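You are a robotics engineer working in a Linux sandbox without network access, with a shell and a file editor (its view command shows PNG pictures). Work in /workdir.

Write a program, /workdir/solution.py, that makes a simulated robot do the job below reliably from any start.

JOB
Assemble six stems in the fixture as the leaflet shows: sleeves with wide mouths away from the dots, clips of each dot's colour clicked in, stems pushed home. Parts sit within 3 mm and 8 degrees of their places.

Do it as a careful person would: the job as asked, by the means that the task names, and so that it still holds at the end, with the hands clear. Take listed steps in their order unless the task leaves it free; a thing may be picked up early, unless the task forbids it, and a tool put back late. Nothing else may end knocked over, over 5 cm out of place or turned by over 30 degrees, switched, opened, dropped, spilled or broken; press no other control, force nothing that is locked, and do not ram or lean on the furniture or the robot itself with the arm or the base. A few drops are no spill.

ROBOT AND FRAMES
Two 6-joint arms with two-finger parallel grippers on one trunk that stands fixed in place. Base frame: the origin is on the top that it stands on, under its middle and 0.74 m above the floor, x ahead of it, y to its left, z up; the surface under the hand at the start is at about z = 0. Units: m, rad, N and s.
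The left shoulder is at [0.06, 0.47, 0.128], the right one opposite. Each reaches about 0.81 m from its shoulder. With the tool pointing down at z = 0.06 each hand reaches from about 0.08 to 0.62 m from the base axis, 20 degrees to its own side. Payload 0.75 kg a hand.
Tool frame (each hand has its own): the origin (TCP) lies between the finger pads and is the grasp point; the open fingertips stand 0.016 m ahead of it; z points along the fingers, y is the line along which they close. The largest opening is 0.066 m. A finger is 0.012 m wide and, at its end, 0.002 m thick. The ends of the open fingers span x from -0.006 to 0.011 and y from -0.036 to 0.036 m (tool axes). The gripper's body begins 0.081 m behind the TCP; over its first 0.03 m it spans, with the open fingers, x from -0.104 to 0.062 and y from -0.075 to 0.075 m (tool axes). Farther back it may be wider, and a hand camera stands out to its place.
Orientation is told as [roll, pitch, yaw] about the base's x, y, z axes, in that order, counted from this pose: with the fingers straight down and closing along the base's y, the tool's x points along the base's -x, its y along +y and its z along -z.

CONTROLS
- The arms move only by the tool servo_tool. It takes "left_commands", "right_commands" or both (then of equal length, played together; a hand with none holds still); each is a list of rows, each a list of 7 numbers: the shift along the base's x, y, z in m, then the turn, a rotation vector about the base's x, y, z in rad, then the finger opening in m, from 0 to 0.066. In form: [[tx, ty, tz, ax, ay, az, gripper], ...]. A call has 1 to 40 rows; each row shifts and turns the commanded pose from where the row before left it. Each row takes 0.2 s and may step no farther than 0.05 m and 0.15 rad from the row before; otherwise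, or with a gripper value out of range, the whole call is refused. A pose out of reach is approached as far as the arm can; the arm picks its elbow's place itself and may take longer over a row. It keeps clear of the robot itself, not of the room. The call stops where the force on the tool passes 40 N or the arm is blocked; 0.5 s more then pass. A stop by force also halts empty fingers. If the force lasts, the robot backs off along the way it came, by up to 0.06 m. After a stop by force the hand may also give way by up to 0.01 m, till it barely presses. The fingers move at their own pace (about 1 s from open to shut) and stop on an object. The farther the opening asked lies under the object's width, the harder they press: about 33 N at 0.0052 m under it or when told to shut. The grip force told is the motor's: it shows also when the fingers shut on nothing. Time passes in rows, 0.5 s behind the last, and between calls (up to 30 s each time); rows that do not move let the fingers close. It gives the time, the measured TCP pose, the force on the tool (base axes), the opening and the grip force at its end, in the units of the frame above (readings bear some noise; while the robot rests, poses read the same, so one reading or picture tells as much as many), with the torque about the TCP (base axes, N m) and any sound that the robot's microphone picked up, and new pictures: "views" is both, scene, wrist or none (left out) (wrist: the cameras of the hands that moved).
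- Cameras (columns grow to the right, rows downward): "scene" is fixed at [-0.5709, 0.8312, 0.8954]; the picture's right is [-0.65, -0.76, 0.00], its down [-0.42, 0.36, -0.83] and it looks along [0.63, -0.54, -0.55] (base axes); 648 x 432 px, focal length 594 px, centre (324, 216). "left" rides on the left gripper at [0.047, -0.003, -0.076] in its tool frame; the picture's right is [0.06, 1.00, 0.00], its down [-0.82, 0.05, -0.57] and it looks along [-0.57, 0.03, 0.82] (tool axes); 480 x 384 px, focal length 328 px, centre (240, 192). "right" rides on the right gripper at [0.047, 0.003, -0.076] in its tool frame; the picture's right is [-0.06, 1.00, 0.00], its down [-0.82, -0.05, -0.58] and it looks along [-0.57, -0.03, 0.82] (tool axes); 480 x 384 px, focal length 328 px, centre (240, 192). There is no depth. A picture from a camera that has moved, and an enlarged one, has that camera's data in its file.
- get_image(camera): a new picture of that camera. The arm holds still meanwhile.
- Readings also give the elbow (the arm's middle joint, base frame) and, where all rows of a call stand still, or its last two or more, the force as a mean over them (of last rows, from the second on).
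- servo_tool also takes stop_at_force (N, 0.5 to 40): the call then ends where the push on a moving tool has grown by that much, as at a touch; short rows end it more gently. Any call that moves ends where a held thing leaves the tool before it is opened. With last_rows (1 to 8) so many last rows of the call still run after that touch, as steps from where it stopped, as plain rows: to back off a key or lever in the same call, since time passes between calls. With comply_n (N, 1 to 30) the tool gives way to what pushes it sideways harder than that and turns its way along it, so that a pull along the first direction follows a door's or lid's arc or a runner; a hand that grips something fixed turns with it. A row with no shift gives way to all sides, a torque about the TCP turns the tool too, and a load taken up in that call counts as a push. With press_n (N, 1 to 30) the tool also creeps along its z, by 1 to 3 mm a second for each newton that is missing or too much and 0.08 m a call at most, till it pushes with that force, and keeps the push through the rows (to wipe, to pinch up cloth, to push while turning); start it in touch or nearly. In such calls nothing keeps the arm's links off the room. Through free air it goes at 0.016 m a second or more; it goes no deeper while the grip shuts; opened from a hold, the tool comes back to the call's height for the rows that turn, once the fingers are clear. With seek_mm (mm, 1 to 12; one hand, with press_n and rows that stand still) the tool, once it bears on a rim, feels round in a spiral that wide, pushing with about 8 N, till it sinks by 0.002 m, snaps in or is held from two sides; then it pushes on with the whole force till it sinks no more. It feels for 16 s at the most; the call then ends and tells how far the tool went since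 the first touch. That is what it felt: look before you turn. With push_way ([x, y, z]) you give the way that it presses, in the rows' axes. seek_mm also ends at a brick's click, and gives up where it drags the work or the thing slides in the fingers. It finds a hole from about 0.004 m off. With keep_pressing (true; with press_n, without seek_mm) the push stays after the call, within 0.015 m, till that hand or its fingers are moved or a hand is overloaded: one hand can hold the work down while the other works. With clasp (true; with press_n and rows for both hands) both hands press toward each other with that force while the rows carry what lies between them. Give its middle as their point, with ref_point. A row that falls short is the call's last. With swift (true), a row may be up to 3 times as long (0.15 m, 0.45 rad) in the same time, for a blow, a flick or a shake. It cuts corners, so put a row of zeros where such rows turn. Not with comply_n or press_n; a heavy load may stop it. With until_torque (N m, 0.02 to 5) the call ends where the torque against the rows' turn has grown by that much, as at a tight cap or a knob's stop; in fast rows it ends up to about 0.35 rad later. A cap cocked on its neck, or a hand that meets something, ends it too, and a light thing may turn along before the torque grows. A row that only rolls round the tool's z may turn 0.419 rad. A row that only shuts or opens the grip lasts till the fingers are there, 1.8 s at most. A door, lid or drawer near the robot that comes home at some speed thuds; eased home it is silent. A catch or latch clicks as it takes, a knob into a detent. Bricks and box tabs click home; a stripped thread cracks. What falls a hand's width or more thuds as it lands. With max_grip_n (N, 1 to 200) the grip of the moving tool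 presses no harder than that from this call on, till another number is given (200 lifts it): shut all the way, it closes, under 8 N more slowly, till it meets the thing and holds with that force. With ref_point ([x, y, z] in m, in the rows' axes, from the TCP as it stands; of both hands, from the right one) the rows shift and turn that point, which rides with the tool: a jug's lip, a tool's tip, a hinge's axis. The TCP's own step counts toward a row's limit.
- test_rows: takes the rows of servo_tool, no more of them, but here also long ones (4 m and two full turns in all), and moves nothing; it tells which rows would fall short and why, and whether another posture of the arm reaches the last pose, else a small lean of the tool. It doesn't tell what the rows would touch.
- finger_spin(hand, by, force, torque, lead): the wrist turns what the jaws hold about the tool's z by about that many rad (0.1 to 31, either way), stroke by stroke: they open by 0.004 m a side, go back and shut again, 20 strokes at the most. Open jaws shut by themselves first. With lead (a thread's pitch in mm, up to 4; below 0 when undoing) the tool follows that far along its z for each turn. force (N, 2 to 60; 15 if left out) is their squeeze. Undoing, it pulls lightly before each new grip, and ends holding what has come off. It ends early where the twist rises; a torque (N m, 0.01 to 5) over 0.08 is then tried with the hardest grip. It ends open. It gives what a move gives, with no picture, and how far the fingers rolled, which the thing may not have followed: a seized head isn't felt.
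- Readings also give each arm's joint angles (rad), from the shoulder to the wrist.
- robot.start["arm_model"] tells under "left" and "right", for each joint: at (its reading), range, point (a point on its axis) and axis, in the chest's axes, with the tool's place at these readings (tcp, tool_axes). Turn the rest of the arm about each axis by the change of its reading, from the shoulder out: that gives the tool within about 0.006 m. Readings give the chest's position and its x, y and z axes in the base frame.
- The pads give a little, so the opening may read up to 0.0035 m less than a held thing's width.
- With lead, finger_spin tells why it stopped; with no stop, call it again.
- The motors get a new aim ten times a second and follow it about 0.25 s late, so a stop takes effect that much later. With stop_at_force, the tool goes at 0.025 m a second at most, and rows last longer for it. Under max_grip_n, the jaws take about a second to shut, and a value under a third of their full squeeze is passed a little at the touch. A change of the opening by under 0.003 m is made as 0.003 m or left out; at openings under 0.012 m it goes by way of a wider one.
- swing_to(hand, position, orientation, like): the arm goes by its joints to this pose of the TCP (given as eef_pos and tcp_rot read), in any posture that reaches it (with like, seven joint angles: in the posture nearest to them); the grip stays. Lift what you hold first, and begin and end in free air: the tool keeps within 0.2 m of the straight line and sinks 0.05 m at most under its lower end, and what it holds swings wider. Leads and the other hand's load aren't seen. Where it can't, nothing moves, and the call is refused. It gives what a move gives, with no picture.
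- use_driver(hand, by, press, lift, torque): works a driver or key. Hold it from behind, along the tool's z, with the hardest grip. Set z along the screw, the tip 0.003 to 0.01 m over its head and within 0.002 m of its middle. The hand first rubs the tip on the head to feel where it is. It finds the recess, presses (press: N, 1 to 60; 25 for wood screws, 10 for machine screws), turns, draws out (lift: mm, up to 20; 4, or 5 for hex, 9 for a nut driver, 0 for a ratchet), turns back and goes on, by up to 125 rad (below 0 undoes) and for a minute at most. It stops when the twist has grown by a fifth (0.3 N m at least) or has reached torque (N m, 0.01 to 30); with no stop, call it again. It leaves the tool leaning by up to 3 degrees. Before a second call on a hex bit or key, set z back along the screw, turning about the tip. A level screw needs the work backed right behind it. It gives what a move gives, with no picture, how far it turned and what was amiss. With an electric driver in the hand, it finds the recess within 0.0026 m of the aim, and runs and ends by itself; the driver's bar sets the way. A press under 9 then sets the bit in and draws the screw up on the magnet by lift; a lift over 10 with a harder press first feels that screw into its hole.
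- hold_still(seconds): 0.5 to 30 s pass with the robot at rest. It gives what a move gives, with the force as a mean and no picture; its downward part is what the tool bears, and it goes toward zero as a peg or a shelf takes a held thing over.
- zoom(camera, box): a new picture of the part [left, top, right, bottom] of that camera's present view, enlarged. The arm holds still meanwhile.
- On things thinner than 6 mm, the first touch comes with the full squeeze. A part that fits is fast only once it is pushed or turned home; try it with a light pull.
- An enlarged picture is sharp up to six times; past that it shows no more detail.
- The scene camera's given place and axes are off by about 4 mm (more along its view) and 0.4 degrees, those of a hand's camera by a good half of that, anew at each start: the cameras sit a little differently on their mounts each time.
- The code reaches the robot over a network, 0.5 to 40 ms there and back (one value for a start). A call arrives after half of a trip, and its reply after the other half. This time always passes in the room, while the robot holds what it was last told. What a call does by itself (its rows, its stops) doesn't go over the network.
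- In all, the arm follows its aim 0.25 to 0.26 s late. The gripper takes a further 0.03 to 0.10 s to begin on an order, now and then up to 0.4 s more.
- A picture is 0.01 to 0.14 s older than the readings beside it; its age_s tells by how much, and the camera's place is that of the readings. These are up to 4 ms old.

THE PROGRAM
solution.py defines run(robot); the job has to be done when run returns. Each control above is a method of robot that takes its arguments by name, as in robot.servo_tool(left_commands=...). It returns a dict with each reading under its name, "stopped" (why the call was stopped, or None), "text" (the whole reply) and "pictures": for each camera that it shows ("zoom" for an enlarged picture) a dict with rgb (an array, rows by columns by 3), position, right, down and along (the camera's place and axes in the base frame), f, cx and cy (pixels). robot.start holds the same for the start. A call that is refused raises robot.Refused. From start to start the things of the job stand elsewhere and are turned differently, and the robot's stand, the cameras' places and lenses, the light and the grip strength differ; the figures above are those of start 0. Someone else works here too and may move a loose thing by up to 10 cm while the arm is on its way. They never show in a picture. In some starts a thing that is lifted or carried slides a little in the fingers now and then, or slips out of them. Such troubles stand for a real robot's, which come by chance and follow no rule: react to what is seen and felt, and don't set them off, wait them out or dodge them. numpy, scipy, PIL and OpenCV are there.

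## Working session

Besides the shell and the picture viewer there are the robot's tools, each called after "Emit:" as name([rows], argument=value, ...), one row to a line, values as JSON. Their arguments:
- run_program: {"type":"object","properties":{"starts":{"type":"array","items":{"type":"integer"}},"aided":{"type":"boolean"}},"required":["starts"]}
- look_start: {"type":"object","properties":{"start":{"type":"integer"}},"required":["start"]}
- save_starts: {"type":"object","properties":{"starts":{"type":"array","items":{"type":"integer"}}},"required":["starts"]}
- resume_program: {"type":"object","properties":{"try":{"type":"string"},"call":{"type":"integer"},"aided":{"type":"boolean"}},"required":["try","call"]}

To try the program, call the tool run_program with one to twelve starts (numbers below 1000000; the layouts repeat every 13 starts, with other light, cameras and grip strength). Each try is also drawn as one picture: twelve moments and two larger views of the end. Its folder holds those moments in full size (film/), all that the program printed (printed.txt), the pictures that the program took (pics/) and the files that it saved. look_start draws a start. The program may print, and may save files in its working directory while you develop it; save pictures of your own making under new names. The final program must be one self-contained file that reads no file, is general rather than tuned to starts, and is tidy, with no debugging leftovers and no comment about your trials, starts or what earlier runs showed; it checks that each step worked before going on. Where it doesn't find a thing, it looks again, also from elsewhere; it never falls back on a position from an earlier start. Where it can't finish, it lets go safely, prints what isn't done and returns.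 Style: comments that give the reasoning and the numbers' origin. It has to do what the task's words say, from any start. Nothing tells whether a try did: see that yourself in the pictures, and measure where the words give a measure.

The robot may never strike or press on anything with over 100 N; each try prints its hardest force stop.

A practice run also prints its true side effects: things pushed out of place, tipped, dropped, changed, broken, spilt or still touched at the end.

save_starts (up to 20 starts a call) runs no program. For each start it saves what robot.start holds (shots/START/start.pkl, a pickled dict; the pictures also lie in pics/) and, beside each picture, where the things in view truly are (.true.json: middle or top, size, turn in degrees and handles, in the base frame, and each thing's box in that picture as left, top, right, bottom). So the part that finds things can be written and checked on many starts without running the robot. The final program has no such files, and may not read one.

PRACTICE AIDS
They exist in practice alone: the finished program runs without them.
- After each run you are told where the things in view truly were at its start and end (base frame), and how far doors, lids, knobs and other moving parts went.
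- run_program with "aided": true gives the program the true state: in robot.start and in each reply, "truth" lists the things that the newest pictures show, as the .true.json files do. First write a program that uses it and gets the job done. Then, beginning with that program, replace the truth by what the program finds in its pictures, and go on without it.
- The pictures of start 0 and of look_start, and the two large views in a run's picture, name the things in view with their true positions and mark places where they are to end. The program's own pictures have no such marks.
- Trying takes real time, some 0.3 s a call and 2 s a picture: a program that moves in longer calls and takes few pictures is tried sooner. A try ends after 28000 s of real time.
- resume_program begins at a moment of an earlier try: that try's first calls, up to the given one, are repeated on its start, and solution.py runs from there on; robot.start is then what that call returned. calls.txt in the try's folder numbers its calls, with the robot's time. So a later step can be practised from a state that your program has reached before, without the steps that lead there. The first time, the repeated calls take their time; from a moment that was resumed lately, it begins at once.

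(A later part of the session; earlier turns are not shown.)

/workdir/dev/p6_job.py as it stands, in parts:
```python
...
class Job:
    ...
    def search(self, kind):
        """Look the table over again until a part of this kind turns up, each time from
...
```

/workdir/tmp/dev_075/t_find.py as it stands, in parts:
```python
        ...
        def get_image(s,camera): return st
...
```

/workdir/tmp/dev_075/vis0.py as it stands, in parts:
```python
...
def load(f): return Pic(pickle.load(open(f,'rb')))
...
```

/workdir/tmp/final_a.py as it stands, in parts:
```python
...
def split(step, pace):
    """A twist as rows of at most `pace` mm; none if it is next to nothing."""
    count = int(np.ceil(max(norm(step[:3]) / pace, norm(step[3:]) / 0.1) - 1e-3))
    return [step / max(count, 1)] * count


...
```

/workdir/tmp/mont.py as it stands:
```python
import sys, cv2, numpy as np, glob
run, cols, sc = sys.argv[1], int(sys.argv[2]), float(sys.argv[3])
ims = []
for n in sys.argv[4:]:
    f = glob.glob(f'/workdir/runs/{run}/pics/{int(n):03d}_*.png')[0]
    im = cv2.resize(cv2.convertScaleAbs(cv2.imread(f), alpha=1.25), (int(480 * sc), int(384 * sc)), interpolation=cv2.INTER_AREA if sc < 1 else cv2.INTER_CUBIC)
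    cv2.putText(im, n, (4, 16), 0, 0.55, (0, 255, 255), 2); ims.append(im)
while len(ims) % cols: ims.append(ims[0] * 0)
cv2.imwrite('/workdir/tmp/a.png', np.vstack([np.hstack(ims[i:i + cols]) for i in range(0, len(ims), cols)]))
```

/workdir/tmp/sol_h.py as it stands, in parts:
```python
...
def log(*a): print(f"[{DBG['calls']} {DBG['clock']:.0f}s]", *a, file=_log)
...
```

```bash
cd /workdir; ls runs/076_start301 | head; grep -c . runs/076_start301/calls.txt; sed -n 1,3p runs/076_start301/calls.txt | cut -c1-200; grep -n "get_image\|zoom" runs/076_start301/calls.txt | awk '{printf "%s ", $0; print ""}' | cut -c1-60 | sed -n '150,215p' | tr '\n' ';' | sed 's/  */ /g' | cut -c1-3000
```

```text
calls.txt
film
film.png
pics
printed.txt
solution.py
956
1 1.8 s servo_tool
2 3.6 s servo_tool
3 3.6 s get_image
763:763 1209.4 s get_image ;765:765 1211.5 s get_image ;767:767 1214.7 s get_image ;770:770 1222.0 s get_image ;772:772 1230.7 s get_image ;774:774 1236.2 s get_image ;777:777 1243.2 s get_image ;779:779 1246.0 s get_image ;781:781 1248.1 s get_image ;783:783 1254.9 s get_image ;787:787 1274.4 s get_image ;789:789 1276.5 s get_image ;791:791 1282.8 s get_image ;793:793 1286.3 s get_image ;795:795 1290.1 s get_image ;797:797 1292.2 s get_image ;799:799 1296.2 s get_image ;802:802 1305.3 s get_image ;804:804 1308.2 s get_image ;806:806 1313.1 s get_image ;809:809 1321.5 s get_image ;811:811 1324.1 s get_image ;813:813 1326.3 s get_image ;815:815 1331.1 s get_image ;818:818 1336.8 s get_image ;820:820 1342.8 s get_image ;822:822 1351.7 s get_image ;824:824 1355.4 s get_image ;826:826 1358.4 s get_image ;828:828 1360.7 s get_image ;830:830 1367.7 s get_image ;832:832 1371.3 s get_image ;834:834 1375.8 s get_image ;837:837 1386.0 s get_image ;839:839 1388.4 s get_image ;841:841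 1390.7 s get_image ;843:843 1393.7 s get_image ;845:845 1398.5 s get_image ;847:847 1410.0 s get_image ;849:849 1412.9 s get_image ;851:851 1416.7 s get_image ;853:853 1419.3 s get_image ;855:855 1424.8 s get_image ;857:857 1430.6 s get_image ;861:861 1450.2 s get_image ;863:863 1452.3 s get_image ;865:865 1459.1 s get_image ;868:868 1469.9 s get_image ;870:870 1472.5 s get_image ;872:872 1474.6 s get_image ;874:874 1478.6 s get_image ;877:877 1485.8 s get_image ;879:879 1494.9 s get_image ;881:881 1500.8 s get_image ;883:883 1503.8 s get_image ;885:885 1506.4 s get_image ;887:887 1508.5 s get_image ;889:889 1513.4 s get_image ;892:892 1519.1 s get_image ;894:894 1526.1 s get_image ;896:896 1534.9 s get_image ;898:898 1538.6 s get_image ;900:900 1541.5 s get_image ;902:902 1543.9 s get_image ;904:904 1550.8 s get_image ;906:906 1554.3 s get_image ;
```

View /workdir/runs/076_start301/film.png

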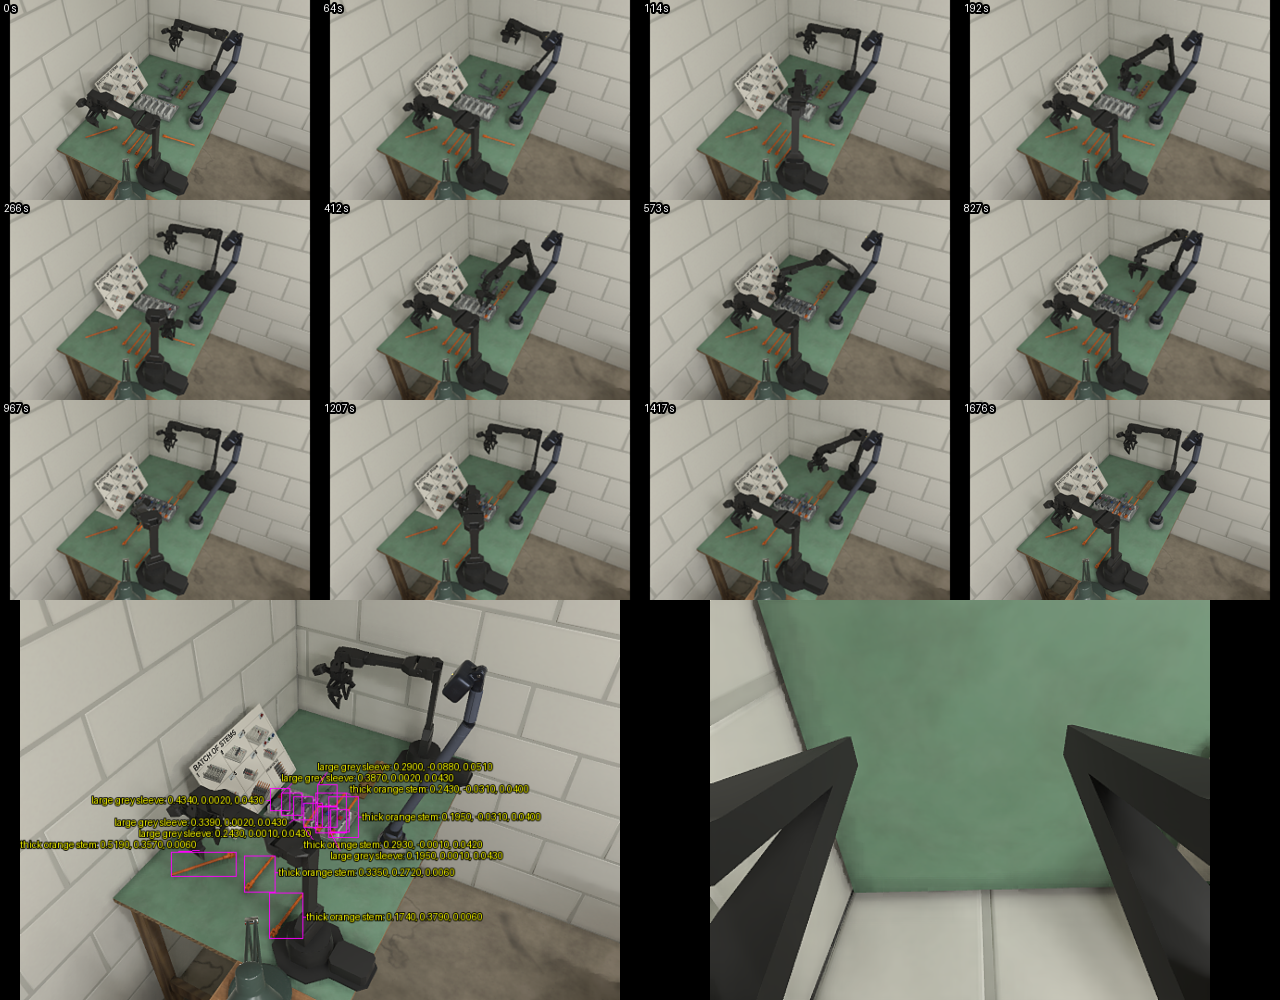

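```bash
cd /workdir; awk '($3=="s" && $2>255 && $2<400 || $2>930 && $2<1210) && $4!="servo_tool" {printf "%s@%d%s ", $1, $2, ($4=="zoom"?"z":($4=="get_image"?"":$4))}' runs/076_start301/calls.txt; echo; ls runs/076_start301/pics | grep png | awk -F_ '$1>600 && $1<765' | tr '\n' ' '
```

```text
132@258 134@260 147@275 151@281 153@282 161@295 165@301 194@337 197@348 199@352 217@380 219@384 607@930 609@936 611@938 623@951 627@957 640@976 644@982 670@1016 672@1017 674@1019 687@1034 691@1040 693@1042 695@1043 722@1080 726@1091 728@1109 730@1111 732@1143 734@1146 736@1148 738@1151 740@1156 742@1163 744@1166 747@1176 749@1179 751@1181 753@1184 755@1192 757@1196 759@1200 761@1206 763@1209 
608_left.png 611_left.png 624_left.png 628_left.png 658_left.png 660_left.png 662_left.png 674_left.png 678_left.png 692_left.png 696_left.png 722_left.png 724_left.png 727_left.png 740_left.png 744_left.png 746_left.png 748_left.png 
```

```bash
cd /workdir; cat runs/076_start301/pics/660_left.json | head -c 600; echo; ls runs/076_start301/pics | grep png | awk -F_ '$1>560 && $1<860' | tr '\n' ' '; echo; awk '$4=="get_image"||$4=="zoom"' runs/076_start301/calls.txt | wc -l; ls runs/076_start301/pics | grep -c png
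```

```text
{"position": [0.2821, 0.4679, 0.16], "right": [0.9963, -0.0845, 0.0176], "down": [-0.0607, -0.5411, 0.8388], "along": [-0.0614, -0.8367, -0.5442], "f": 328.4, "cx": 240.0, "cy": 192.0, "age_s": 0.021}
577_zoom.png 579_zoom.png 587_right.png 590_right.png 596_right.png 608_left.png 611_left.png 624_left.png 628_left.png 658_left.png 660_left.png 662_left.png 674_left.png 678_left.png 692_left.png 696_left.png 722_left.png 724_left.png 727_left.png 740_left.png 744_left.png 746_left.png 748_left.png 776_left.png 780_right.png 782_right.png 784_right.png 787_right.png 789_right.png 791_right.png 793_right.png 795_right.png 797_right.png 799_right.png 802_left.png 804_left.png 806_left.png 808_left.png 810_left.png 812_left.png 814_left.png 817_left.png 819_left.png 821_left.png 823_left.png 826_left.png 828_left.png 830_left.png 833_right.png 835_right.png 837_right.png 839_right.png 844_right.png 846_right.png 848_right.png 850_right.png 852_right.png 854_right.png 856_right.png 859_right.png 
237
240
```

```bash
cd /workdir; cat > tmp/pm.py <<'E'
import sys,glob,os
run=sys.argv[1]; a,b=int(sys.argv[2]),int(sys.argv[3])
calls=[l.split() for l in open(f'/workdir/runs/{run}/calls.txt') if l.split()[3] in('get_image','zoom')]
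pics=sorted((f for f in os.listdir(f'/workdir/runs/{run}/pics') if f.endswith('png') and not f.startswith('000')),key=lambda f:int(f.split('_')[0]))
print(' '.join(f"{c[0]}@{float(c[1]):.0f}={p[:-4]}" for c,p in zip(calls,pics) if a<=int(c[0])<=b))
E
python3 tmp/pm.py 076_start301 130 220; python3 tmp/pm.py 076_start301 600 735; python3 tmp/mont.py 076_start301 4 0.66 674 678 692 696 727 740 744 746 748 776 780 782 && echo ok
```

```text
132@259=159_left 134@261=161_left 147@275=175_left 151@281=180_left 153@283=182_left 161@295=190_left 165@301=195_left 194@338=226_left 197@348=229_right 199@352=232_right 217@380=251_right 219@384=253_right
607@931=658_left 609@936=660_left 611@938=662_left 623@952=674_left 627@958=678_left 640@976=692_left 644@982=696_left 670@1016=722_left 672@1018=724_left 674@1020=727_left 687@1034=740_left 691@1040=744_left 693@1042=746_left 695@1044=748_left 722@1080=776_left 726@1092=780_right 728@1110=782_right 730@1112=784_right 732@1144=787_right 734@1146=789_right
ok
```

View /workdir/tmp/a.png

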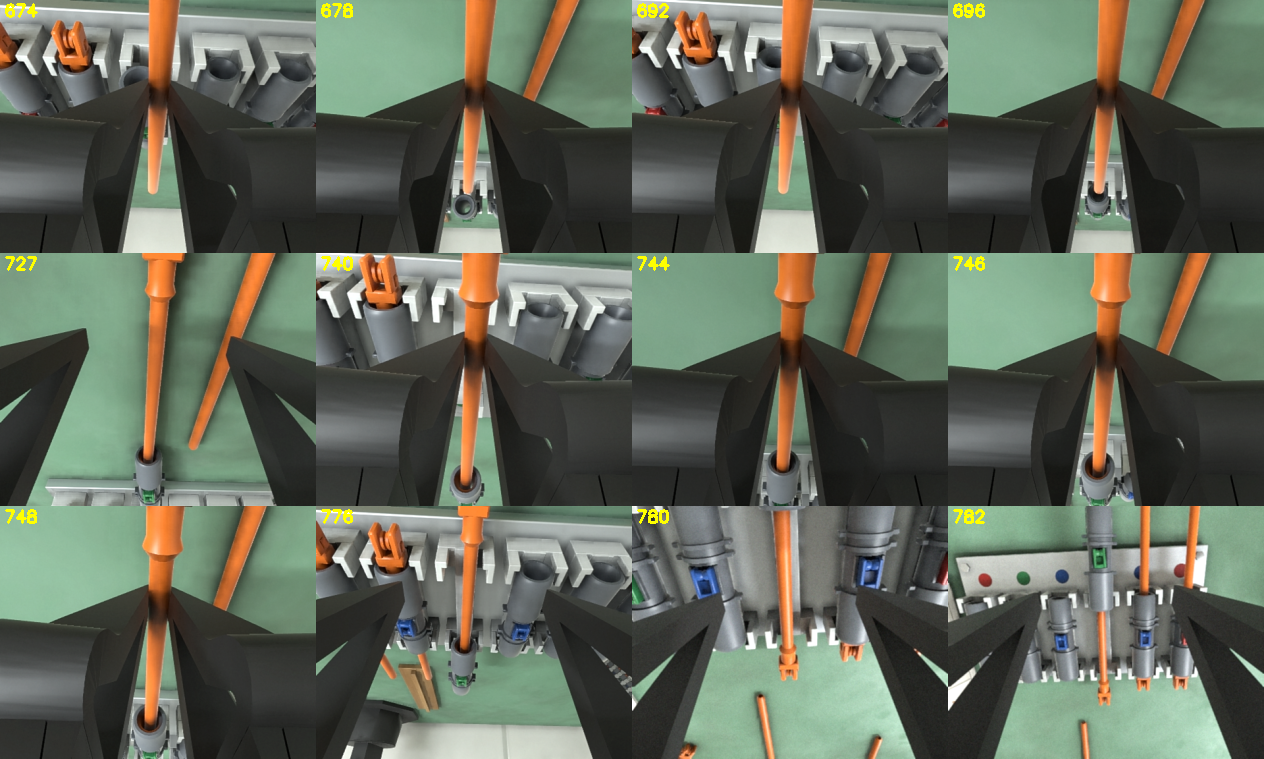

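```bash
cd /workdir; python3 - <<'E'
import cv2,numpy as np
r='runs/076_start301/pics/'
def crop(n,x0,y0,x1,y1,s):
    im=cv2.imread(r+n+'_left.png')[y0:y1,x0:x1]; im=cv2.resize(im,None,fx=s,fy=s,interpolation=cv2.INTER_CUBIC)
    cv2.putText(im,n,(4,18),0,0.6,(0,255,255),2); return im
top=np.hstack([crop(n,80,30,400,190,2) for n in('674','692')])
bot=np.hstack([crop(n,190,240,270,360,4) for n in('628','678','696','182')])
cv2.imwrite('tmp/a.png',np.vstack([top,bot]))
E
ls runs/076_start301/film | head -3
```

```text
00_0s.png
01_64s.png
02_114s.png
```

View /workdir/tmp/a.png

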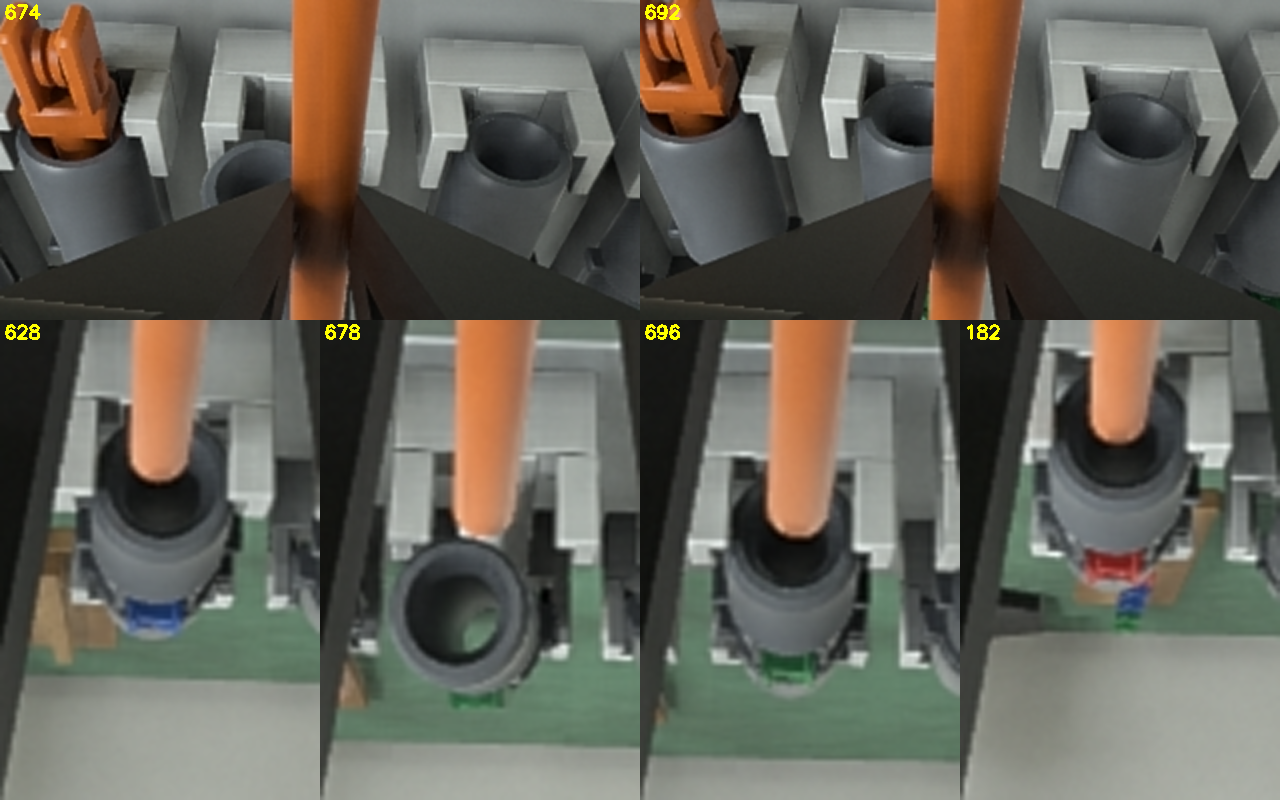

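```bash
cd /workdir; python3 tmp/pm.py 076_start301 440 608; python3 tmp/mont.py 076_start301 3 0.88 596 624 658 && echo ok
```

```text
442@709=488_right 445@712=491_right 451@717=497_right 462@730=508_zoom 464@732=510_zoom 481@761=528_zoom 483@764=530_zoom 491@777=538_right 494@780=541_right 501@786=549_right 509@800=557_zoom 511@802=559_zoom 528@827=577_zoom 530@830=579_zoom 538@842=587_right 541@845=590_right 547@850=596_right 559@870=608_left 561@871=611_left 574@888=624_left 578@894=628_left 607@931=658_left
ok
```

View /workdir/tmp/a.png

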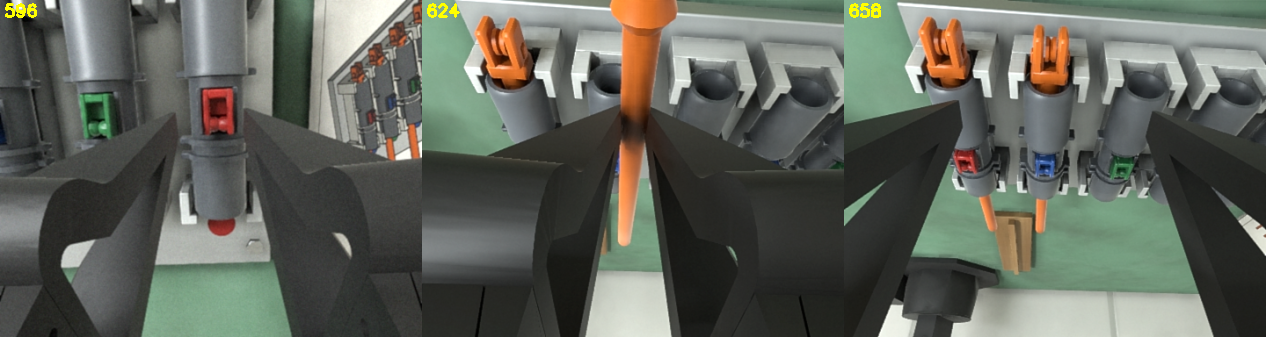

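```bash
cd /workdir; for n in 624 658 660 662 674 678 692 696; do python3 -c "
import json;d=json.load(open('runs/076_start301/pics/${n}_left.json'));print($n,d['position'],d['along'])"; done; sed -n 607,641p runs/076_start301/calls.txt | tr '\n' ';' | sed 's/servo_tool//g'; python3 tmp/mont.py 076_start301 3 0.88 660 662 674 && echo ok
```

```text
624 [0.2502, 0.1461, 0.1461] [-0.0044, -0.8473, -0.531]
658 [0.2436, 0.1403, 0.1568] [0.0018, -0.8088, -0.588]
660 [0.2821, 0.4679, 0.16] [-0.0614, -0.8367, -0.5442]
662 [0.2744, 0.4424, 0.0959] [-0.0539, -0.8278, -0.5584]
674 [0.2963, 0.1478, 0.1493] [-0.0199, -0.8322, -0.5542]
678 [0.2944, 0.301, 0.1078] [-0.0481, -0.8252, -0.5629]
692 [0.3001, 0.1425, 0.1533] [-0.0129, -0.8245, -0.5656]
696 [0.2955, 0.302, 0.1104] [-0.0341, -0.8194, -0.5722]
607 930.6 s get_image;608 936.2 s ;609 936.3 s get_image;610 938.0 s ;611 938.0 s get_image;612 939.3 s ;613 940.4 s ;614 941.3 s ;615 942.0 s ;616 942.8 s ;617 943.5 s ;618 944.2 s ;619 945.3 s ;620 946.7 s ;621 948.7 s ;622 951.7 s ;623 951.7 s get_image;624 954.9 s ;625 956.5 s ;626 957.6 s ;627 957.6 s get_image;628 959.5 s ;629 960.6 s ;630 961.8 s ;631 962.9 s ;632 964.2 s ;633 965.7 s ;634 967.1 s ;635 968.9 s ;636 970.4 s ;637 971.9 s ;638 973.6 s ;639 976.1 s ;640 976.1 s get_image;641 979.6 s ;ok
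```

View /workdir/tmp/a.png

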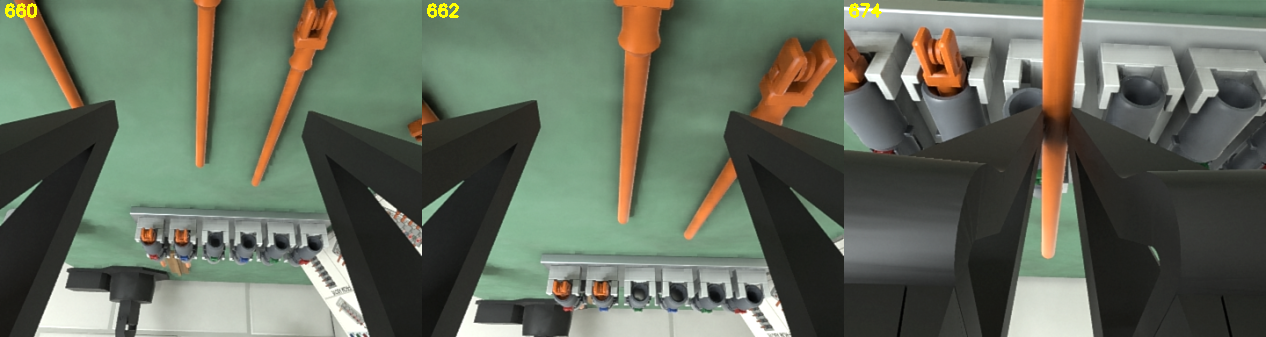

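```bash
cd /workdir; cat > solution.py <<'E'
import numpy as np
def show(r, tag):
    print(tag, r['clock'], r['left_eef_pos'], r['left_tcp_rot'], r['left_gripper_width'], r.get('left_grasp_force'))
    for t in r.get('truth') or []:
        n = t.get('name', '')
        if 'stem' in n or 'sleeve' in n:
            print('  ', {k: v for k, v in t.items() if k not in ('box', 'handles', 'size')})
def run(robot):
    show(robot.start, 'start')
    show(robot.get_image(camera='left'), 'pic')
    robot.get_image(camera='scene')
E
grep -n "def allthings" -A14 dev/hooks.py | cut -c1-200
```

```text
128:def allthings(robot):
129-    r = robot.get_image(camera='scene'); cv2.imwrite(f"scene{DBG['calls']}.jpg", r['pictures']['scene']['rgb'][..., ::-1])
130-    return [(''.join(w[:3] for w in t['name'].split()[-2:]), [int(round(v * 1000)) for v in t['centre']], t['yaw'], t['tilt']) for t in r.get('truth') or []]
131-def _rec(j, *b):
132-    import traceback; e = sys._getframe(2).f_locals.get('mishap')
133-    if e is not None and not isinstance(e, Mishap): log('MISHAP ERROR', ''.join(traceback.format_exception(e))[-900:])
134-    if DBG['truth']: log('TRUTH', allthings(j.busy.robot))
135-wrap(Job, 'recover', before=_rec)
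136-wrap(Job, 'run', after=lambda r, j: DBG['truth'] and log('FINAL', allthings(j.busy.robot)))
137-def _chk(r, j, a, p, bay):
138-    if DBG['truth']: log('  TRUE', [(t['name'].split()[-1], [int(round(v * 1000)) for v in t['centre']], t['yaw'], t['tilt']) for t in DBG['truth'] if t['centre'][2] > 0.028 and abs(t['centre'][0]
139-wrap(Job, 'check_sleeve', after=_chk)
140-_run = run
141-def run(robot):
142-    try: main(Spy(robot))
```

Emit:
resume_program(try="076_start301", call=621, aided=true)

```text
start 301: the program crashed; ended at 949 s after 1 calls; force stops 0; side effects: sb stem2 is still touched; picture: runs/077_start301/film.png
truly, at the start (base frame, m): large grey sleeve middle [0.073, -0.16, 0.013], turned 55.0 degrees; thick orange stem middle [0.043, 0.183, 0.006], turned -173.0 degrees; large grey sleeve middle [0.438, -0.38, 0.013], turned 99.0 degrees; thick orange stem middle [0.231, 0.299, 0.006], turned -88.0 degrees; large grey sleeve middle [0.361, -0.236, 0.013], turned 166.0 degrees; thick orange stem middle [0.272, 0.311, 0.006], turned -92.0 degrees; large grey sleeve middle [0.269, -0.23, 0.013], turned -86.0 degrees; thick orange stem middle [0.335, 0.272, 0.006], turned -91.0 degrees; large grey sleeve middle [0.3, -0.131, 0.013], turned 11.0 degrees; thick orange stem middle [0.174, 0.379, 0.006], turned -92.0 degrees; large grey sleeve middle [0.307, -0.378, 0.013], turned 96.0 degrees; thick orange stem middle [0.519, 0.357, 0.006], turned 52.0 degrees; clip board middle [0.207, -0.294, 0.008], turned -91.0 degrees; cordless inspection lamp middle [0.051, 0.739, 0.238], turned -145.0 degrees
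truly, at the end (base frame, m): large grey sleeve middle [0.243, 0.001, 0.043], turned -90.0 degrees; thick orange stem middle [0.195, -0.031, 0.04], turned -90.0 degrees; large grey sleeve middle [0.339, 0.002, 0.043], turned -90.0 degrees; thick orange stem middle [0.243, -0.031, 0.04], turned -90.0 degrees; large grey sleeve middle [0.434, 0.002, 0.043], turned -90.0 degrees; thick orange stem middle [0.273, 0.345, 0.087], turned -92.0 degrees; large grey sleeve middle [0.387, 0.002, 0.043], turned -90.0 degrees; thick orange stem middle [0.335, 0.272, 0.006], turned -91.0 degrees; large grey sleeve middle [0.195, 0.001, 0.043], turned -90.0 degrees; thick orange stem middle [0.174, 0.379, 0.006], turned -92.0 degrees; large grey sleeve middle [0.291, 0.002, 0.043], turned -90.0 degrees; thick orange stem middle [0.519, 0.357, 0.006], turned 52.0 degrees; blue clip middle [0.243, -0.002, 0.055], turned -90.0 degrees; green clip middle [0.291, -0.001, 0.055], turned -87.0 degrees; clip board middle [0.206, -0.294, 0.008], turned -91.0 degrees; cordless inspection lamp middle [0.051, 0.739, 0.238], turned -145.0 degrees
start 948.7 [0.2712, 0.3936, 0.1023] [0.054, -0.358, -1.737] 0.0079 26.5
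   {'name': 'large grey sleeve', 'centre': [0.243, 0.001, 0.043], 'yaw': -90.0, 'tilt': 0, 'foot_top_z': [0.03, 0.055]}
   {'name': 'thick orange stem', 'centre': [0.195, -0.031, 0.04], 'yaw': -90.0, 'tilt': 0, 'foot_top_z': [0.034, 0.046]}
   {'name': 'large grey sleeve', 'centre': [0.339, 0.002, 0.043], 'yaw': -90.0, 'tilt': 0, 'foot_top_z': [0.03, 0.055]}
   {'name': 'thick orange stem', 'centre': [0.243, -0.031, 0.04], 'yaw': -90.0, 'tilt': 0, 'foot_top_z': [0.034, 0.046]}
   {'name': 'large grey sleeve', 'centre': [0.434, 0.002, 0.043], 'yaw': -90.0, 'tilt': 0, 'foot_top_z': [0.03, 0.055]}
   {'name': 'thick orange stem', 'centre': [0.273, 0.345, 0.087], 'yaw': -92.0, 'tilt': 8, 'foot_top_z': [0.066, 0.108]}
   {'name': 'large grey sleeve', 'centre': [0.387, 0.002, 0.043], 'yaw': -90.0, 'tilt': 0, 'foot_top_z': [0.03, 0.055]}
   {'name': 'thick orange stem', 'centre': [0.335, 0.272, 0.006], 'yaw': -91.0, 'tilt': 1, 'foot_top_z': [-0.002, 0.013]}
   {'name': 'large grey sleeve', 'centre': [0.195, 0.001, 0.043], 'yaw': -90.0, 'tilt': 0, 'foot_top_z': [0.03, 0.055]}
   {'name': 'thick orange stem', 'centre': [0.174, 0.379, 0.006], 'yaw': -92.0, 'tilt': 1, 'foot_top_z': [-0.002, 0.013]}
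   {'name': 'large grey sleeve', 'centre': [0.291, 0.002, 0.043], 'yaw': -90.0, 'tilt': 0, 'foot_top_z': [0.03, 0.055]}
   {'name': 'thick orange stem', 'centre': [0.519, 0.357, 0.006], 'yaw': 52.0, 'tilt': 1, 'foot_top_z': [-0.002, 0.013]}
Traceback (most recent call last):
  File "solution.py", line 10, in run
    show(robot.get_image(camera='left'), 'pic')
    ~~~~^^^^^^^^^^^^^^^^^^^^^^^^^^^^^^^^^^^^^^^
  File "solution.py", line 3, in show
    print(tag, r['clock'], r['left_eef_pos'], r['left_tcp_rot'], r['left_gripper_width'], r.get('left_grasp_force'))
               ~^^^^^^^^^
KeyError: 'clock'
```

```bash
cd /workdir; cat > solution.py <<'E'
import numpy as np
def show(robot, r, tag):
    p = robot.get_image(camera='left')
    print(tag, r['left_eef_pos'], r['left_tcp_rot'], r['left_gripper_width'], r.get('left_grasp_force'),
          [(t['centre'], t['tilt'], t['foot_top_z']) for t in p['truth'] if 'stem' in t['name'] and t['centre'][2] > 0.05])
def run(robot):
    show(robot, robot.start, 'start')
    for i in range(2):
        show(robot, robot.hold_still(seconds=3), 'still')
    for i in range(4):
        s = -1 if i % 2 == 0 else 1
        show(robot, robot.servo_tool(left_commands=[[0, s * 0.03, 0, 0, 0, 0, 0]] * 4 + [[0] * 7] * 2), 'move')
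E
grep -h "held \|TRUE" runs/075_start245/log.txt | sed -n 1,3p | cut -c1-200; grep -n "def follow_tip" -A32 dev/p4_arm.py
```

```text
[103 272s]   held (2.1,0.0,6.0|-0.0,0.1,-180.0) -> (2.1,0.0,6.4|0.3,-0.7,-179.5)
[114 284s]   TRUE [('sleeve', [195, 2, 43], -90.0, 0)]
[129 304s]   held (0.8,-0.0,3.6|-0.0,0.1,180.0) -> (0.2,-0.2,3.3|0.5,0.5,179.6)
219:    def follow_tip(self, picture):
220-        """A stem may have tipped in the fingers, which shows at its far end alone. So raise its
221-        model about the pads until the top of the tip leaves the stem's colour, which at this
222-        grazing angle pales to that of wood."""
223-        pads = shift(inv(self.held)[0, 3])
224-        for pitch in np.arange(15, -20, -0.2) * DEG:
225-            held = self.held @ pads @ turn(y=pitch) @ inv(pads)
226-            top = apply(inv(self.mount) @ held, [(106.5, y, 4.3) for y in (-2, 0, 2)])
227-            if picture.share("orange", top) + picture.share("wood", top) == 0:
228-                return held
229-        return self.held
230-
231-    def lifted(self, place, rise):
232-        """This pose moved along the camera's line of sight until it lies so much higher."""
233-        ray = self.camera[:3, 3] - place[:3, 3]
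234-        return shift(*ray * rise / ray[2]) @ place
235-
236-    def aimed(self, hand, point):
237-        """This pose slid sideways until the point shows just short of the fingertips, in the
238-        part of the picture that the fingers leave free (5 to 25 degrees off the hand's z)."""
239-        eye, ray = apply(hand, self.mount[:3, 3]), hand[:3, :3] @ (-np.tan(17 * DEG), 0, 1)
240-        return shift(*(point - eye - ray * (point[2] - eye[2]) / ray[2])) @ hand
241-
242-    # ---- moving
243-
244-    def along(self, start, goal):
245-        """Hand poses and joints about every 40 mm or 0.25 rad of the way that `go` takes."""
246-        q0, q1 = self.joints_for(start), self.joints_for(goal)
247-        if q0 is None or q1 is None:
248-            yield goal, None
249-            return
250-        count, q = int(max(norm(gap(start, goal)[:3]) / 40, np.abs(q1 - q0).max() / 0.25)) + 1, q0
251-        for t in np.arange(1, count + 1) / count:
```

Emit:
resume_program(try="076_start301", call=621, aided=true)

```text
start 301: the program ran to its end; ended at 963 s after 13 calls; force stops 0; side effects: sb stem2 is still touched; picture: runs/078_start301/film.png
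truly, at the start (base frame, m): large grey sleeve middle [0.073, -0.16, 0.013], turned 55.0 degrees; thick orange stem middle [0.043, 0.183, 0.006], turned -173.0 degrees; large grey sleeve middle [0.438, -0.38, 0.013], turned 99.0 degrees; thick orange stem middle [0.231, 0.299, 0.006], turned -88.0 degrees; large grey sleeve middle [0.361, -0.236, 0.013], turned 166.0 degrees; thick orange stem middle [0.272, 0.311, 0.006], turned -92.0 degrees; large grey sleeve middle [0.269, -0.23, 0.013], turned -86.0 degrees; thick orange stem middle [0.335, 0.272, 0.006], turned -91.0 degrees; large grey sleeve middle [0.3, -0.131, 0.013], turned 11.0 degrees; thick orange stem middle [0.174, 0.379, 0.006], turned -92.0 degrees; large grey sleeve middle [0.307, -0.378, 0.013], turned 96.0 degrees; thick orange stem middle [0.519, 0.357, 0.006], turned 52.0 degrees; clip board middle [0.207, -0.294, 0.008], turned -91.0 degrees; cordless inspection lamp middle [0.051, 0.739, 0.238], turned -145.0 degrees
truly, at the end (base frame, m): large grey sleeve middle [0.243, 0.001, 0.043], turned -90.0 degrees; thick orange stem middle [0.195, -0.031, 0.04], turned -90.0 degrees; large grey sleeve middle [0.339, 0.002, 0.043], turned -90.0 degrees; thick orange stem middle [0.243, -0.031, 0.04], turned -90.0 degrees; large grey sleeve middle [0.434, 0.002, 0.043], turned -90.0 degrees; thick orange stem middle [0.279, 0.349, 0.089], turned -92.0 degrees; large grey sleeve middle [0.387, 0.002, 0.043], turned -90.0 degrees; thick orange stem middle [0.335, 0.272, 0.006], turned -91.0 degrees; large grey sleeve middle [0.195, 0.001, 0.043], turned -90.0 degrees; thick orange stem middle [0.174, 0.379, 0.006], turned -92.0 degrees; large grey sleeve middle [0.291, 0.002, 0.043], turned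 -90.0 degrees; thick orange stem middle [0.519, 0.357, 0.006], turned 52.0 degrees; blue clip middle [0.243, -0.002, 0.055], turned -90.0 degrees; green clip middle [0.291, -0.001, 0.055], turned -87.0 degrees; clip board middle [0.206, -0.294, 0.008], turned -91.0 degrees; cordless inspection lamp middle [0.051, 0.739, 0.238], turned -145.0 degrees
start [0.2712, 0.3936, 0.1023] [0.054, -0.358, -1.737] 0.0079 26.5 [([0.273, 0.345, 0.087], 8, [0.066, 0.108])]
still [0.272, 0.3938, 0.103] [0.058, -0.356, -1.737] 0.0079 25.5 [([0.274, 0.345, 0.087], 8, [0.067, 0.108])]
still [0.2725, 0.3939, 0.1035] [0.059, -0.356, -1.737] 0.0079 26.6 [([0.274, 0.345, 0.088], 8, [0.067, 0.109])]
move [0.2713, 0.281, 0.1038] [0.061, -0.347, -1.731] 0.0079 26.1 [([0.271, 0.235, 0.087], 9, [0.064, 0.11])]
move [0.2747, 0.3961, 0.1044] [0.064, -0.356, -1.73] 0.0079 26.2 [([0.277, 0.348, 0.089], 8, [0.068, 0.11])]
move [0.2743, 0.2816, 0.1001] [0.063, -0.347, -1.732] 0.0079 25.7 [([0.274, 0.235, 0.084], 9, [0.061, 0.107])]
move [0.2771, 0.3978, 0.1042] [0.065, -0.356, -1.73] 0.0079 26.0 [([0.279, 0.349, 0.089], 8, [0.068, 0.11])]
```

```bash
cd /workdir; cp tmp/final_a.py solution.py; sed -n '/STEP stem 2/,/STEP stem 3/p' runs/075_start245/log.txt | grep -v "known\|TRUTH\|  [lr] [0-9]" | cut -c1-150 | sed -n 14,42p
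```

```text
[592 960s]   go (53.9,251.0,17.2|-0.3,-11.9,-83.7) off [-1.5  0.  -0.1]
[593 962s]   go (53.3,269.4,90.0|0.0,-12.0,-83.5) off [ 0.9 -1.9 -1.2]
[594 964s]   go (-20.9,56.2,91.4|-0.0,-11.9,-89.7) off [ 4.7  3.4 -1.4]
[595 964s]    match stem pic595 score 0.72 n 148 d [2.8 0.2 0.  0.5 0.7 0.5] wh 0.65 m 75 0.38s
[595 964s]    match stem pic595 score 0.72 n 148 d [2.8 0.1 0.2 0.4 0.8 0.5] wh 0.65 m 75.4 0.74s
[595 964s]   held (48.5,0.0,-5.9|0.0,11.7,0.0) -> (51.3,0.2,-6.4|0.6,12.4,0.5)
[595 964s]    match fix pic595 score 0.79 n 298 d [-0.  -0.1 -0.3 -0.   0.1  0. ] wh 0.46 m 186 0.77s
[595 964s]   located (0.0,0.0,0.0|0.0,0.0,0.0) score 0.79 hand (-16.3,59.6,90.3|0.2,-10.9,-89.8)
[595 964s]    match sleeve pic595 score 0.60 n 41 d [-0.7  0.4 -0.4  0.2 -0.1 -0.7] wh 0.28 m 14.6 0.33s
[595 964s]   located (-23.9,0.4,44.2|1.7,0.9,-90.4) score 0.60 hand (-16.3,59.6,90.4|0.2,-10.9,-89.8)
[596 968s]   go (-21.9,254.8,70.5|-0.5,-12.4,-90.8) off [-0.5 -3.3  7.5]
[597 969s]   go (-22.0,239.8,40.5|-0.5,-12.4,-90.8) off [ 2.   1.7 -1.3]
[598 970s]   go (-22.1,227.8,40.5|-0.5,-12.4,-90.8) off [-0.9  0.6 -1.2]
[599 970s]    match stem pic599 score 0.79 n 155 d [ 0.9 -0.1  0.7 -0.1  1.2  0.1] wh 0.69 m 91.3 0.62s
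[599 970s]    match stem pic599 score 0.79 n 154 d [ 0.6 -0.1  1.  -0.2  1.3  0.1] wh 0.68 m 95.3 0.52s
[599 970s]   held (51.4,0.0,-5.9|0.0,11.8,0.0) -> (52.4,-0.1,-5.4|-0.1,13.0,0.1)
[599 970s]    match fix pic599 score 0.72 n 119 d [ 0.2 -0.3  0.9 -0.1 -0.   0. ] wh 0.19 m 61.6 1.44s
[599 970s]   located (0.0,0.0,0.0|0.0,0.0,0.0) score 0.72 hand (-23.0,228.6,38.7|-0.7,-12.2,-90.8)
[599 970s]    match sleeve pic599 score 0.67 n 153 d [ 0.1 -0.3  0.1 -0.6  0.1  0. ] wh 0.65 m 68.7 0.25s
[599 970s]   located (-24.1,0.3,44.2|1.1,1.0,-90.4) score 0.67 hand (-23.0,228.6,38.7|-0.6,-12.2,-90.8)
[600 972s]   go (-22.6,220.6,38.7|0.1,-13.0,-90.5) off [ 0.4 -0.1  0.2]
[601 974s]   go (-22.6,213.6,38.7|0.1,-13.0,-90.5) off [ 0.8  0.8 -0.1]
[602 974s]   go (-22.7,206.6,38.7|0.1,-13.0,-90.5) off [0.6 0.5 0.3]
[603 976s]   go (-22.7,198.6,38.7|0.1,-13.0,-90.5) off [-0.3 -1.6  0.5]
[604 977s]   go (-22.8,183.2,38.7|0.1,-13.0,-90.5) off [-0.7  0.6 -0.2]
[605 978s]   go (-22.9,167.8,38.7|0.1,-13.0,-90.5) off [0.2 0.1 0. ]
[606 980s]   go (-23.0,152.5,38.7|0.1,-13.0,-90.5) off [-0.3  1.1 -1. ]
[607 981s]   go (-23.1,137.1,38.7|0.1,-13.0,-90.5) off [ 0.5 -0.4 -0.1]
[608 983s]   go (-23.2,121.7,38.7|0.1,-13.0,-90.5) off [-0.8 -0.6 -0.7]
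```

```bash
cd /workdir; cat > tmp/st.py <<'E'
import glob,re,numpy as np
slides=[];sc1=[];sc2=[]
for f in sorted(glob.glob('runs/0[67][045]_start*/log.txt')+glob.glob('runs/056_start*/log.txt')):
    if '070_' in f or '074_' in f: continue
    L=open(f).read().split('\n'); instem=False; k=0; last=None
    for i,l in enumerate(L):
        if 'STEP' in l: instem='STEP stem' in l; k=0
        if not instem: continue
        m=re.search(r'held \((.*?)\) -> \((.*?)\)',l)
        if m:
            a,b=[np.array(re.split('[,|]',g),float) for g in m.groups()]
            if k==0: ref=a
            d=b-ref
            if abs(d[4])>3.5 or abs(d[0])>6: slides.append((f[5:17],l.split(']')[0],k,round(ref[0]),d[[0,2,4]].round(1).tolist()))
            k+=1
            loc=[x for x in L[i+1:i+12] if 'located' in x][:2]
            if len(loc)==2: (sc1 if k==1 else sc2).append((float(re.search(r'score ([\d.]+)',loc[1]).group(1)),f[5:17],l.split(']')[0]))
for s in slides: print(s)
for sc in (sc1,sc2):
    v=np.array([s[0] for s in sc]); print(len(v),np.percentile(v,[0,1,5,25,50]),(v<0.45).sum(),[s for s in sc if s[0]<0.45][:8])
E
python3 tmp/st.py
```

```text
('060_start222', '[148 265s', 0, 29, [-0.3, -1.4, 6.6])
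('060_start222', '[152 270s', 1, 29, [-0.3, -1.4, 6.1])
('060_start223', '[573 891s', 1, 44, [2.7, -4.7, 3.9])
('060_start223', '[575 893s', 2, 44, [2.7, -4.9, 3.9])
('060_start223', '[585 905s', 3, 44, [1.6, -7.3, 5.4])
('060_start223', '[589 911s', 4, 44, [1.5, -7.1, 5.4])
('060_start227', '[174 316s', 0, 48, [0.5, -3.3, 4.8])
('060_start227', '[178 322s', 1, 48, [-1.8, -2.3, 4.2])
('060_start228', '[140 245s', 0, 29, [4.9, -1.7, 4.3])
('060_start228', '[144 250s', 1, 29, [4.8, -1.7, 3.9])
('060_start228', '[706 1009s', 1, 48, [2.5, -3.7, 5.9])
('060_start228', '[708 1011s', 2, 48, [2.8, -3.8, 5.6])
('060_start228', '[756 1072s', 1, 48, [2.7, -1.0, 4.1])
('060_start228', '[758 1074s', 2, 48, [3.4, -1.9, 4.1])
('060_start228', '[829 1162s', 1, 44, [-0.3, -2.1, 4.0])
('060_start228', '[831 1164s', 2, 44, [-0.2, -2.2, 4.0])
('060_start229', '[146 286s', 0, 49, [1.6, -5.6, 6.2])
('060_start229', '[150 292s', 1, 49, [-0.2, -4.8, 5.6])
('060_start232', '[156 294s', 0, 48, [0.2, -3.3, 7.8])
('060_start232', '[160 300s', 1, 48, [-3.6, -7.4, 11.1])
('060_start232', '[162 301s', 2, 48, [-4.0, -7.0, 10.9])
('064_start235', '[145 306s', 0, 28, [0.7, -4.4, 9.7])
('064_start235', '[149 312s', 1, 28, [1.0, -3.2, 7.0])
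('064_start235', '[151 313s', 2, 28, [1.1, -3.2, 7.1])
('064_start236', '[142 301s', 0, 25, [-0.3, 0.4, 3.7])
('064_start236', '[146 306s', 1, 25, [-0.8, -0.2, 5.1])
('064_start236', '[148 308s', 2, 25, [-1.3, -0.5, 4.8])
('064_start237', '[796 1304s', 1, 48, [2.6, -1.9, 4.2])
('064_start237', '[798 1306s', 2, 48, [2.8, -2.3, 4.4])
('064_start238', '[654 1075s', 1, 46, [-0.5, -2.5, 5.1])
('064_start238', '[656 1077s', 2, 46, [-0.2, -2.7, 4.8])
('064_start238', '[658 1079s', 3, 46, [-0.2, -2.6, 4.8])
('064_start240', '[214 435s', 0, 47, [2.8, -1.9, 5.1])
('064_start240', '[218 441s', 1, 47, [2.7, -1.9, 4.7])
('064_start240', '[616 1028s', 0, 48, [-1.0, -2.0, 3.9])
('064_start240', '[620 1034s', 1, 48, [-1.8, -1.2, 3.6])
('064_start240', '[704 1153s', 3, 45, [0.3, 8.8, -6.3])
('064_start240', '[708 1157s', 5, 45, [-0.7, 7.0, -4.0])
('064_start240', '[743 1198s', 6, 45, [-2.8, -3.9, 7.1])
('064_start240', '[747 1204s', 7, 45, [-3.0, -3.9, 7.0])
('064_start240', '[757 1216s', 8, 45, [-2.4, -0.5, 3.6])
('064_start242', '[141 311s', 0, 49, [2.6, -2.5, 7.4])
('064_start242', '[145 317s', 1, 49, [2.4, -2.3, 7.2])
('064_start242', '[147 319s', 2, 49, [2.2, -2.1, 7.2])
('064_start242', '[616 1034s', 0, 48, [0.4, -5.3, 8.3])
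('064_start242', '[620 1040s', 1, 48, [0.4, -4.3, 7.6])
('064_start242', '[622 1042s', 2, 48, [0.3, -4.2, 7.6])
('064_start243', '[170 334s', 0, 47, [2.6, -1.9, 6.3])
('064_start243', '[174 340s', 1, 47, [2.6, -1.9, 6.0])
('065_start240', '[851 1381s', 0, 47, [2.8, -2.0, 11.2])
('065_start240', '[857 1388s', 2, 47, [0.8, 3.5, -3.5])
('065_start240', '[859 1390s', 3, 47, [0.5, 4.9, -5.4])
('075_start247', '[163 292s', 0, 49, [0.4, -0.6, 3.6])
('075_start248', '[153 315s', 0, 28, [-0.7, 1.7, 6.8])
('075_start248', '[157 320s', 1, 28, [-0.8, 1.5, 6.3])
('075_start250', '[615 1007s', 1, 48, [3.0, -1.0, 3.8])
('075_start250', '[617 1009s', 2, 48, [3.0, -0.8, 3.8])
('075_start254', '[144 273s', 0, 29, [5.3, -2.9, 9.4])
('075_start254', '[148 279s', 1, 29, [5.3, -3.0, 9.1])
('075_start254', '[150 280s', 2, 29, [5.3, -3.2, 8.9])
('075_start255', '[138 292s', 0, 50, [1.5, -5.5, 7.0])
('075_start255', '[142 297s', 1, 50, [0.8, -5.0, 6.8])
('075_start255', '[144 299s', 2, 50, [0.7, -4.8, 6.8])
('075_start255', '[596 997s', 1, 47, [-3.4, -2.3, 4.4])
('075_start255', '[598 999s', 2, 47, [-3.4, -1.9, 4.2])
210 [0.    0.    0.429 0.57  0.635] 15 [(0.37, '060_start220', '[608 900s'), (0.42, '060_start221', '[751 1126s'), (0.0, '060_start221', '[919 1332s'), (0.0, '060_start223', '[822 1214s'), (0.44, '060_start226', '[567 826s'), (0.0, '064_start236', '[142 301s'), (0.44, '064_start241', '[652 1018s'), (0.42, '075_start245', '[163 345s')]
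263 [0.   0.   0.51 0.62 0.68] 5 [(0.0, '060_start223', '[585 905s'), (0.44, '064_start235', '[684 1069s'), (0.0, '064_start240', '[743 1198s'), (0.0, '064_start240', '[757 1216s'), (0.0, '065_start240', '[859 1390s')]
```

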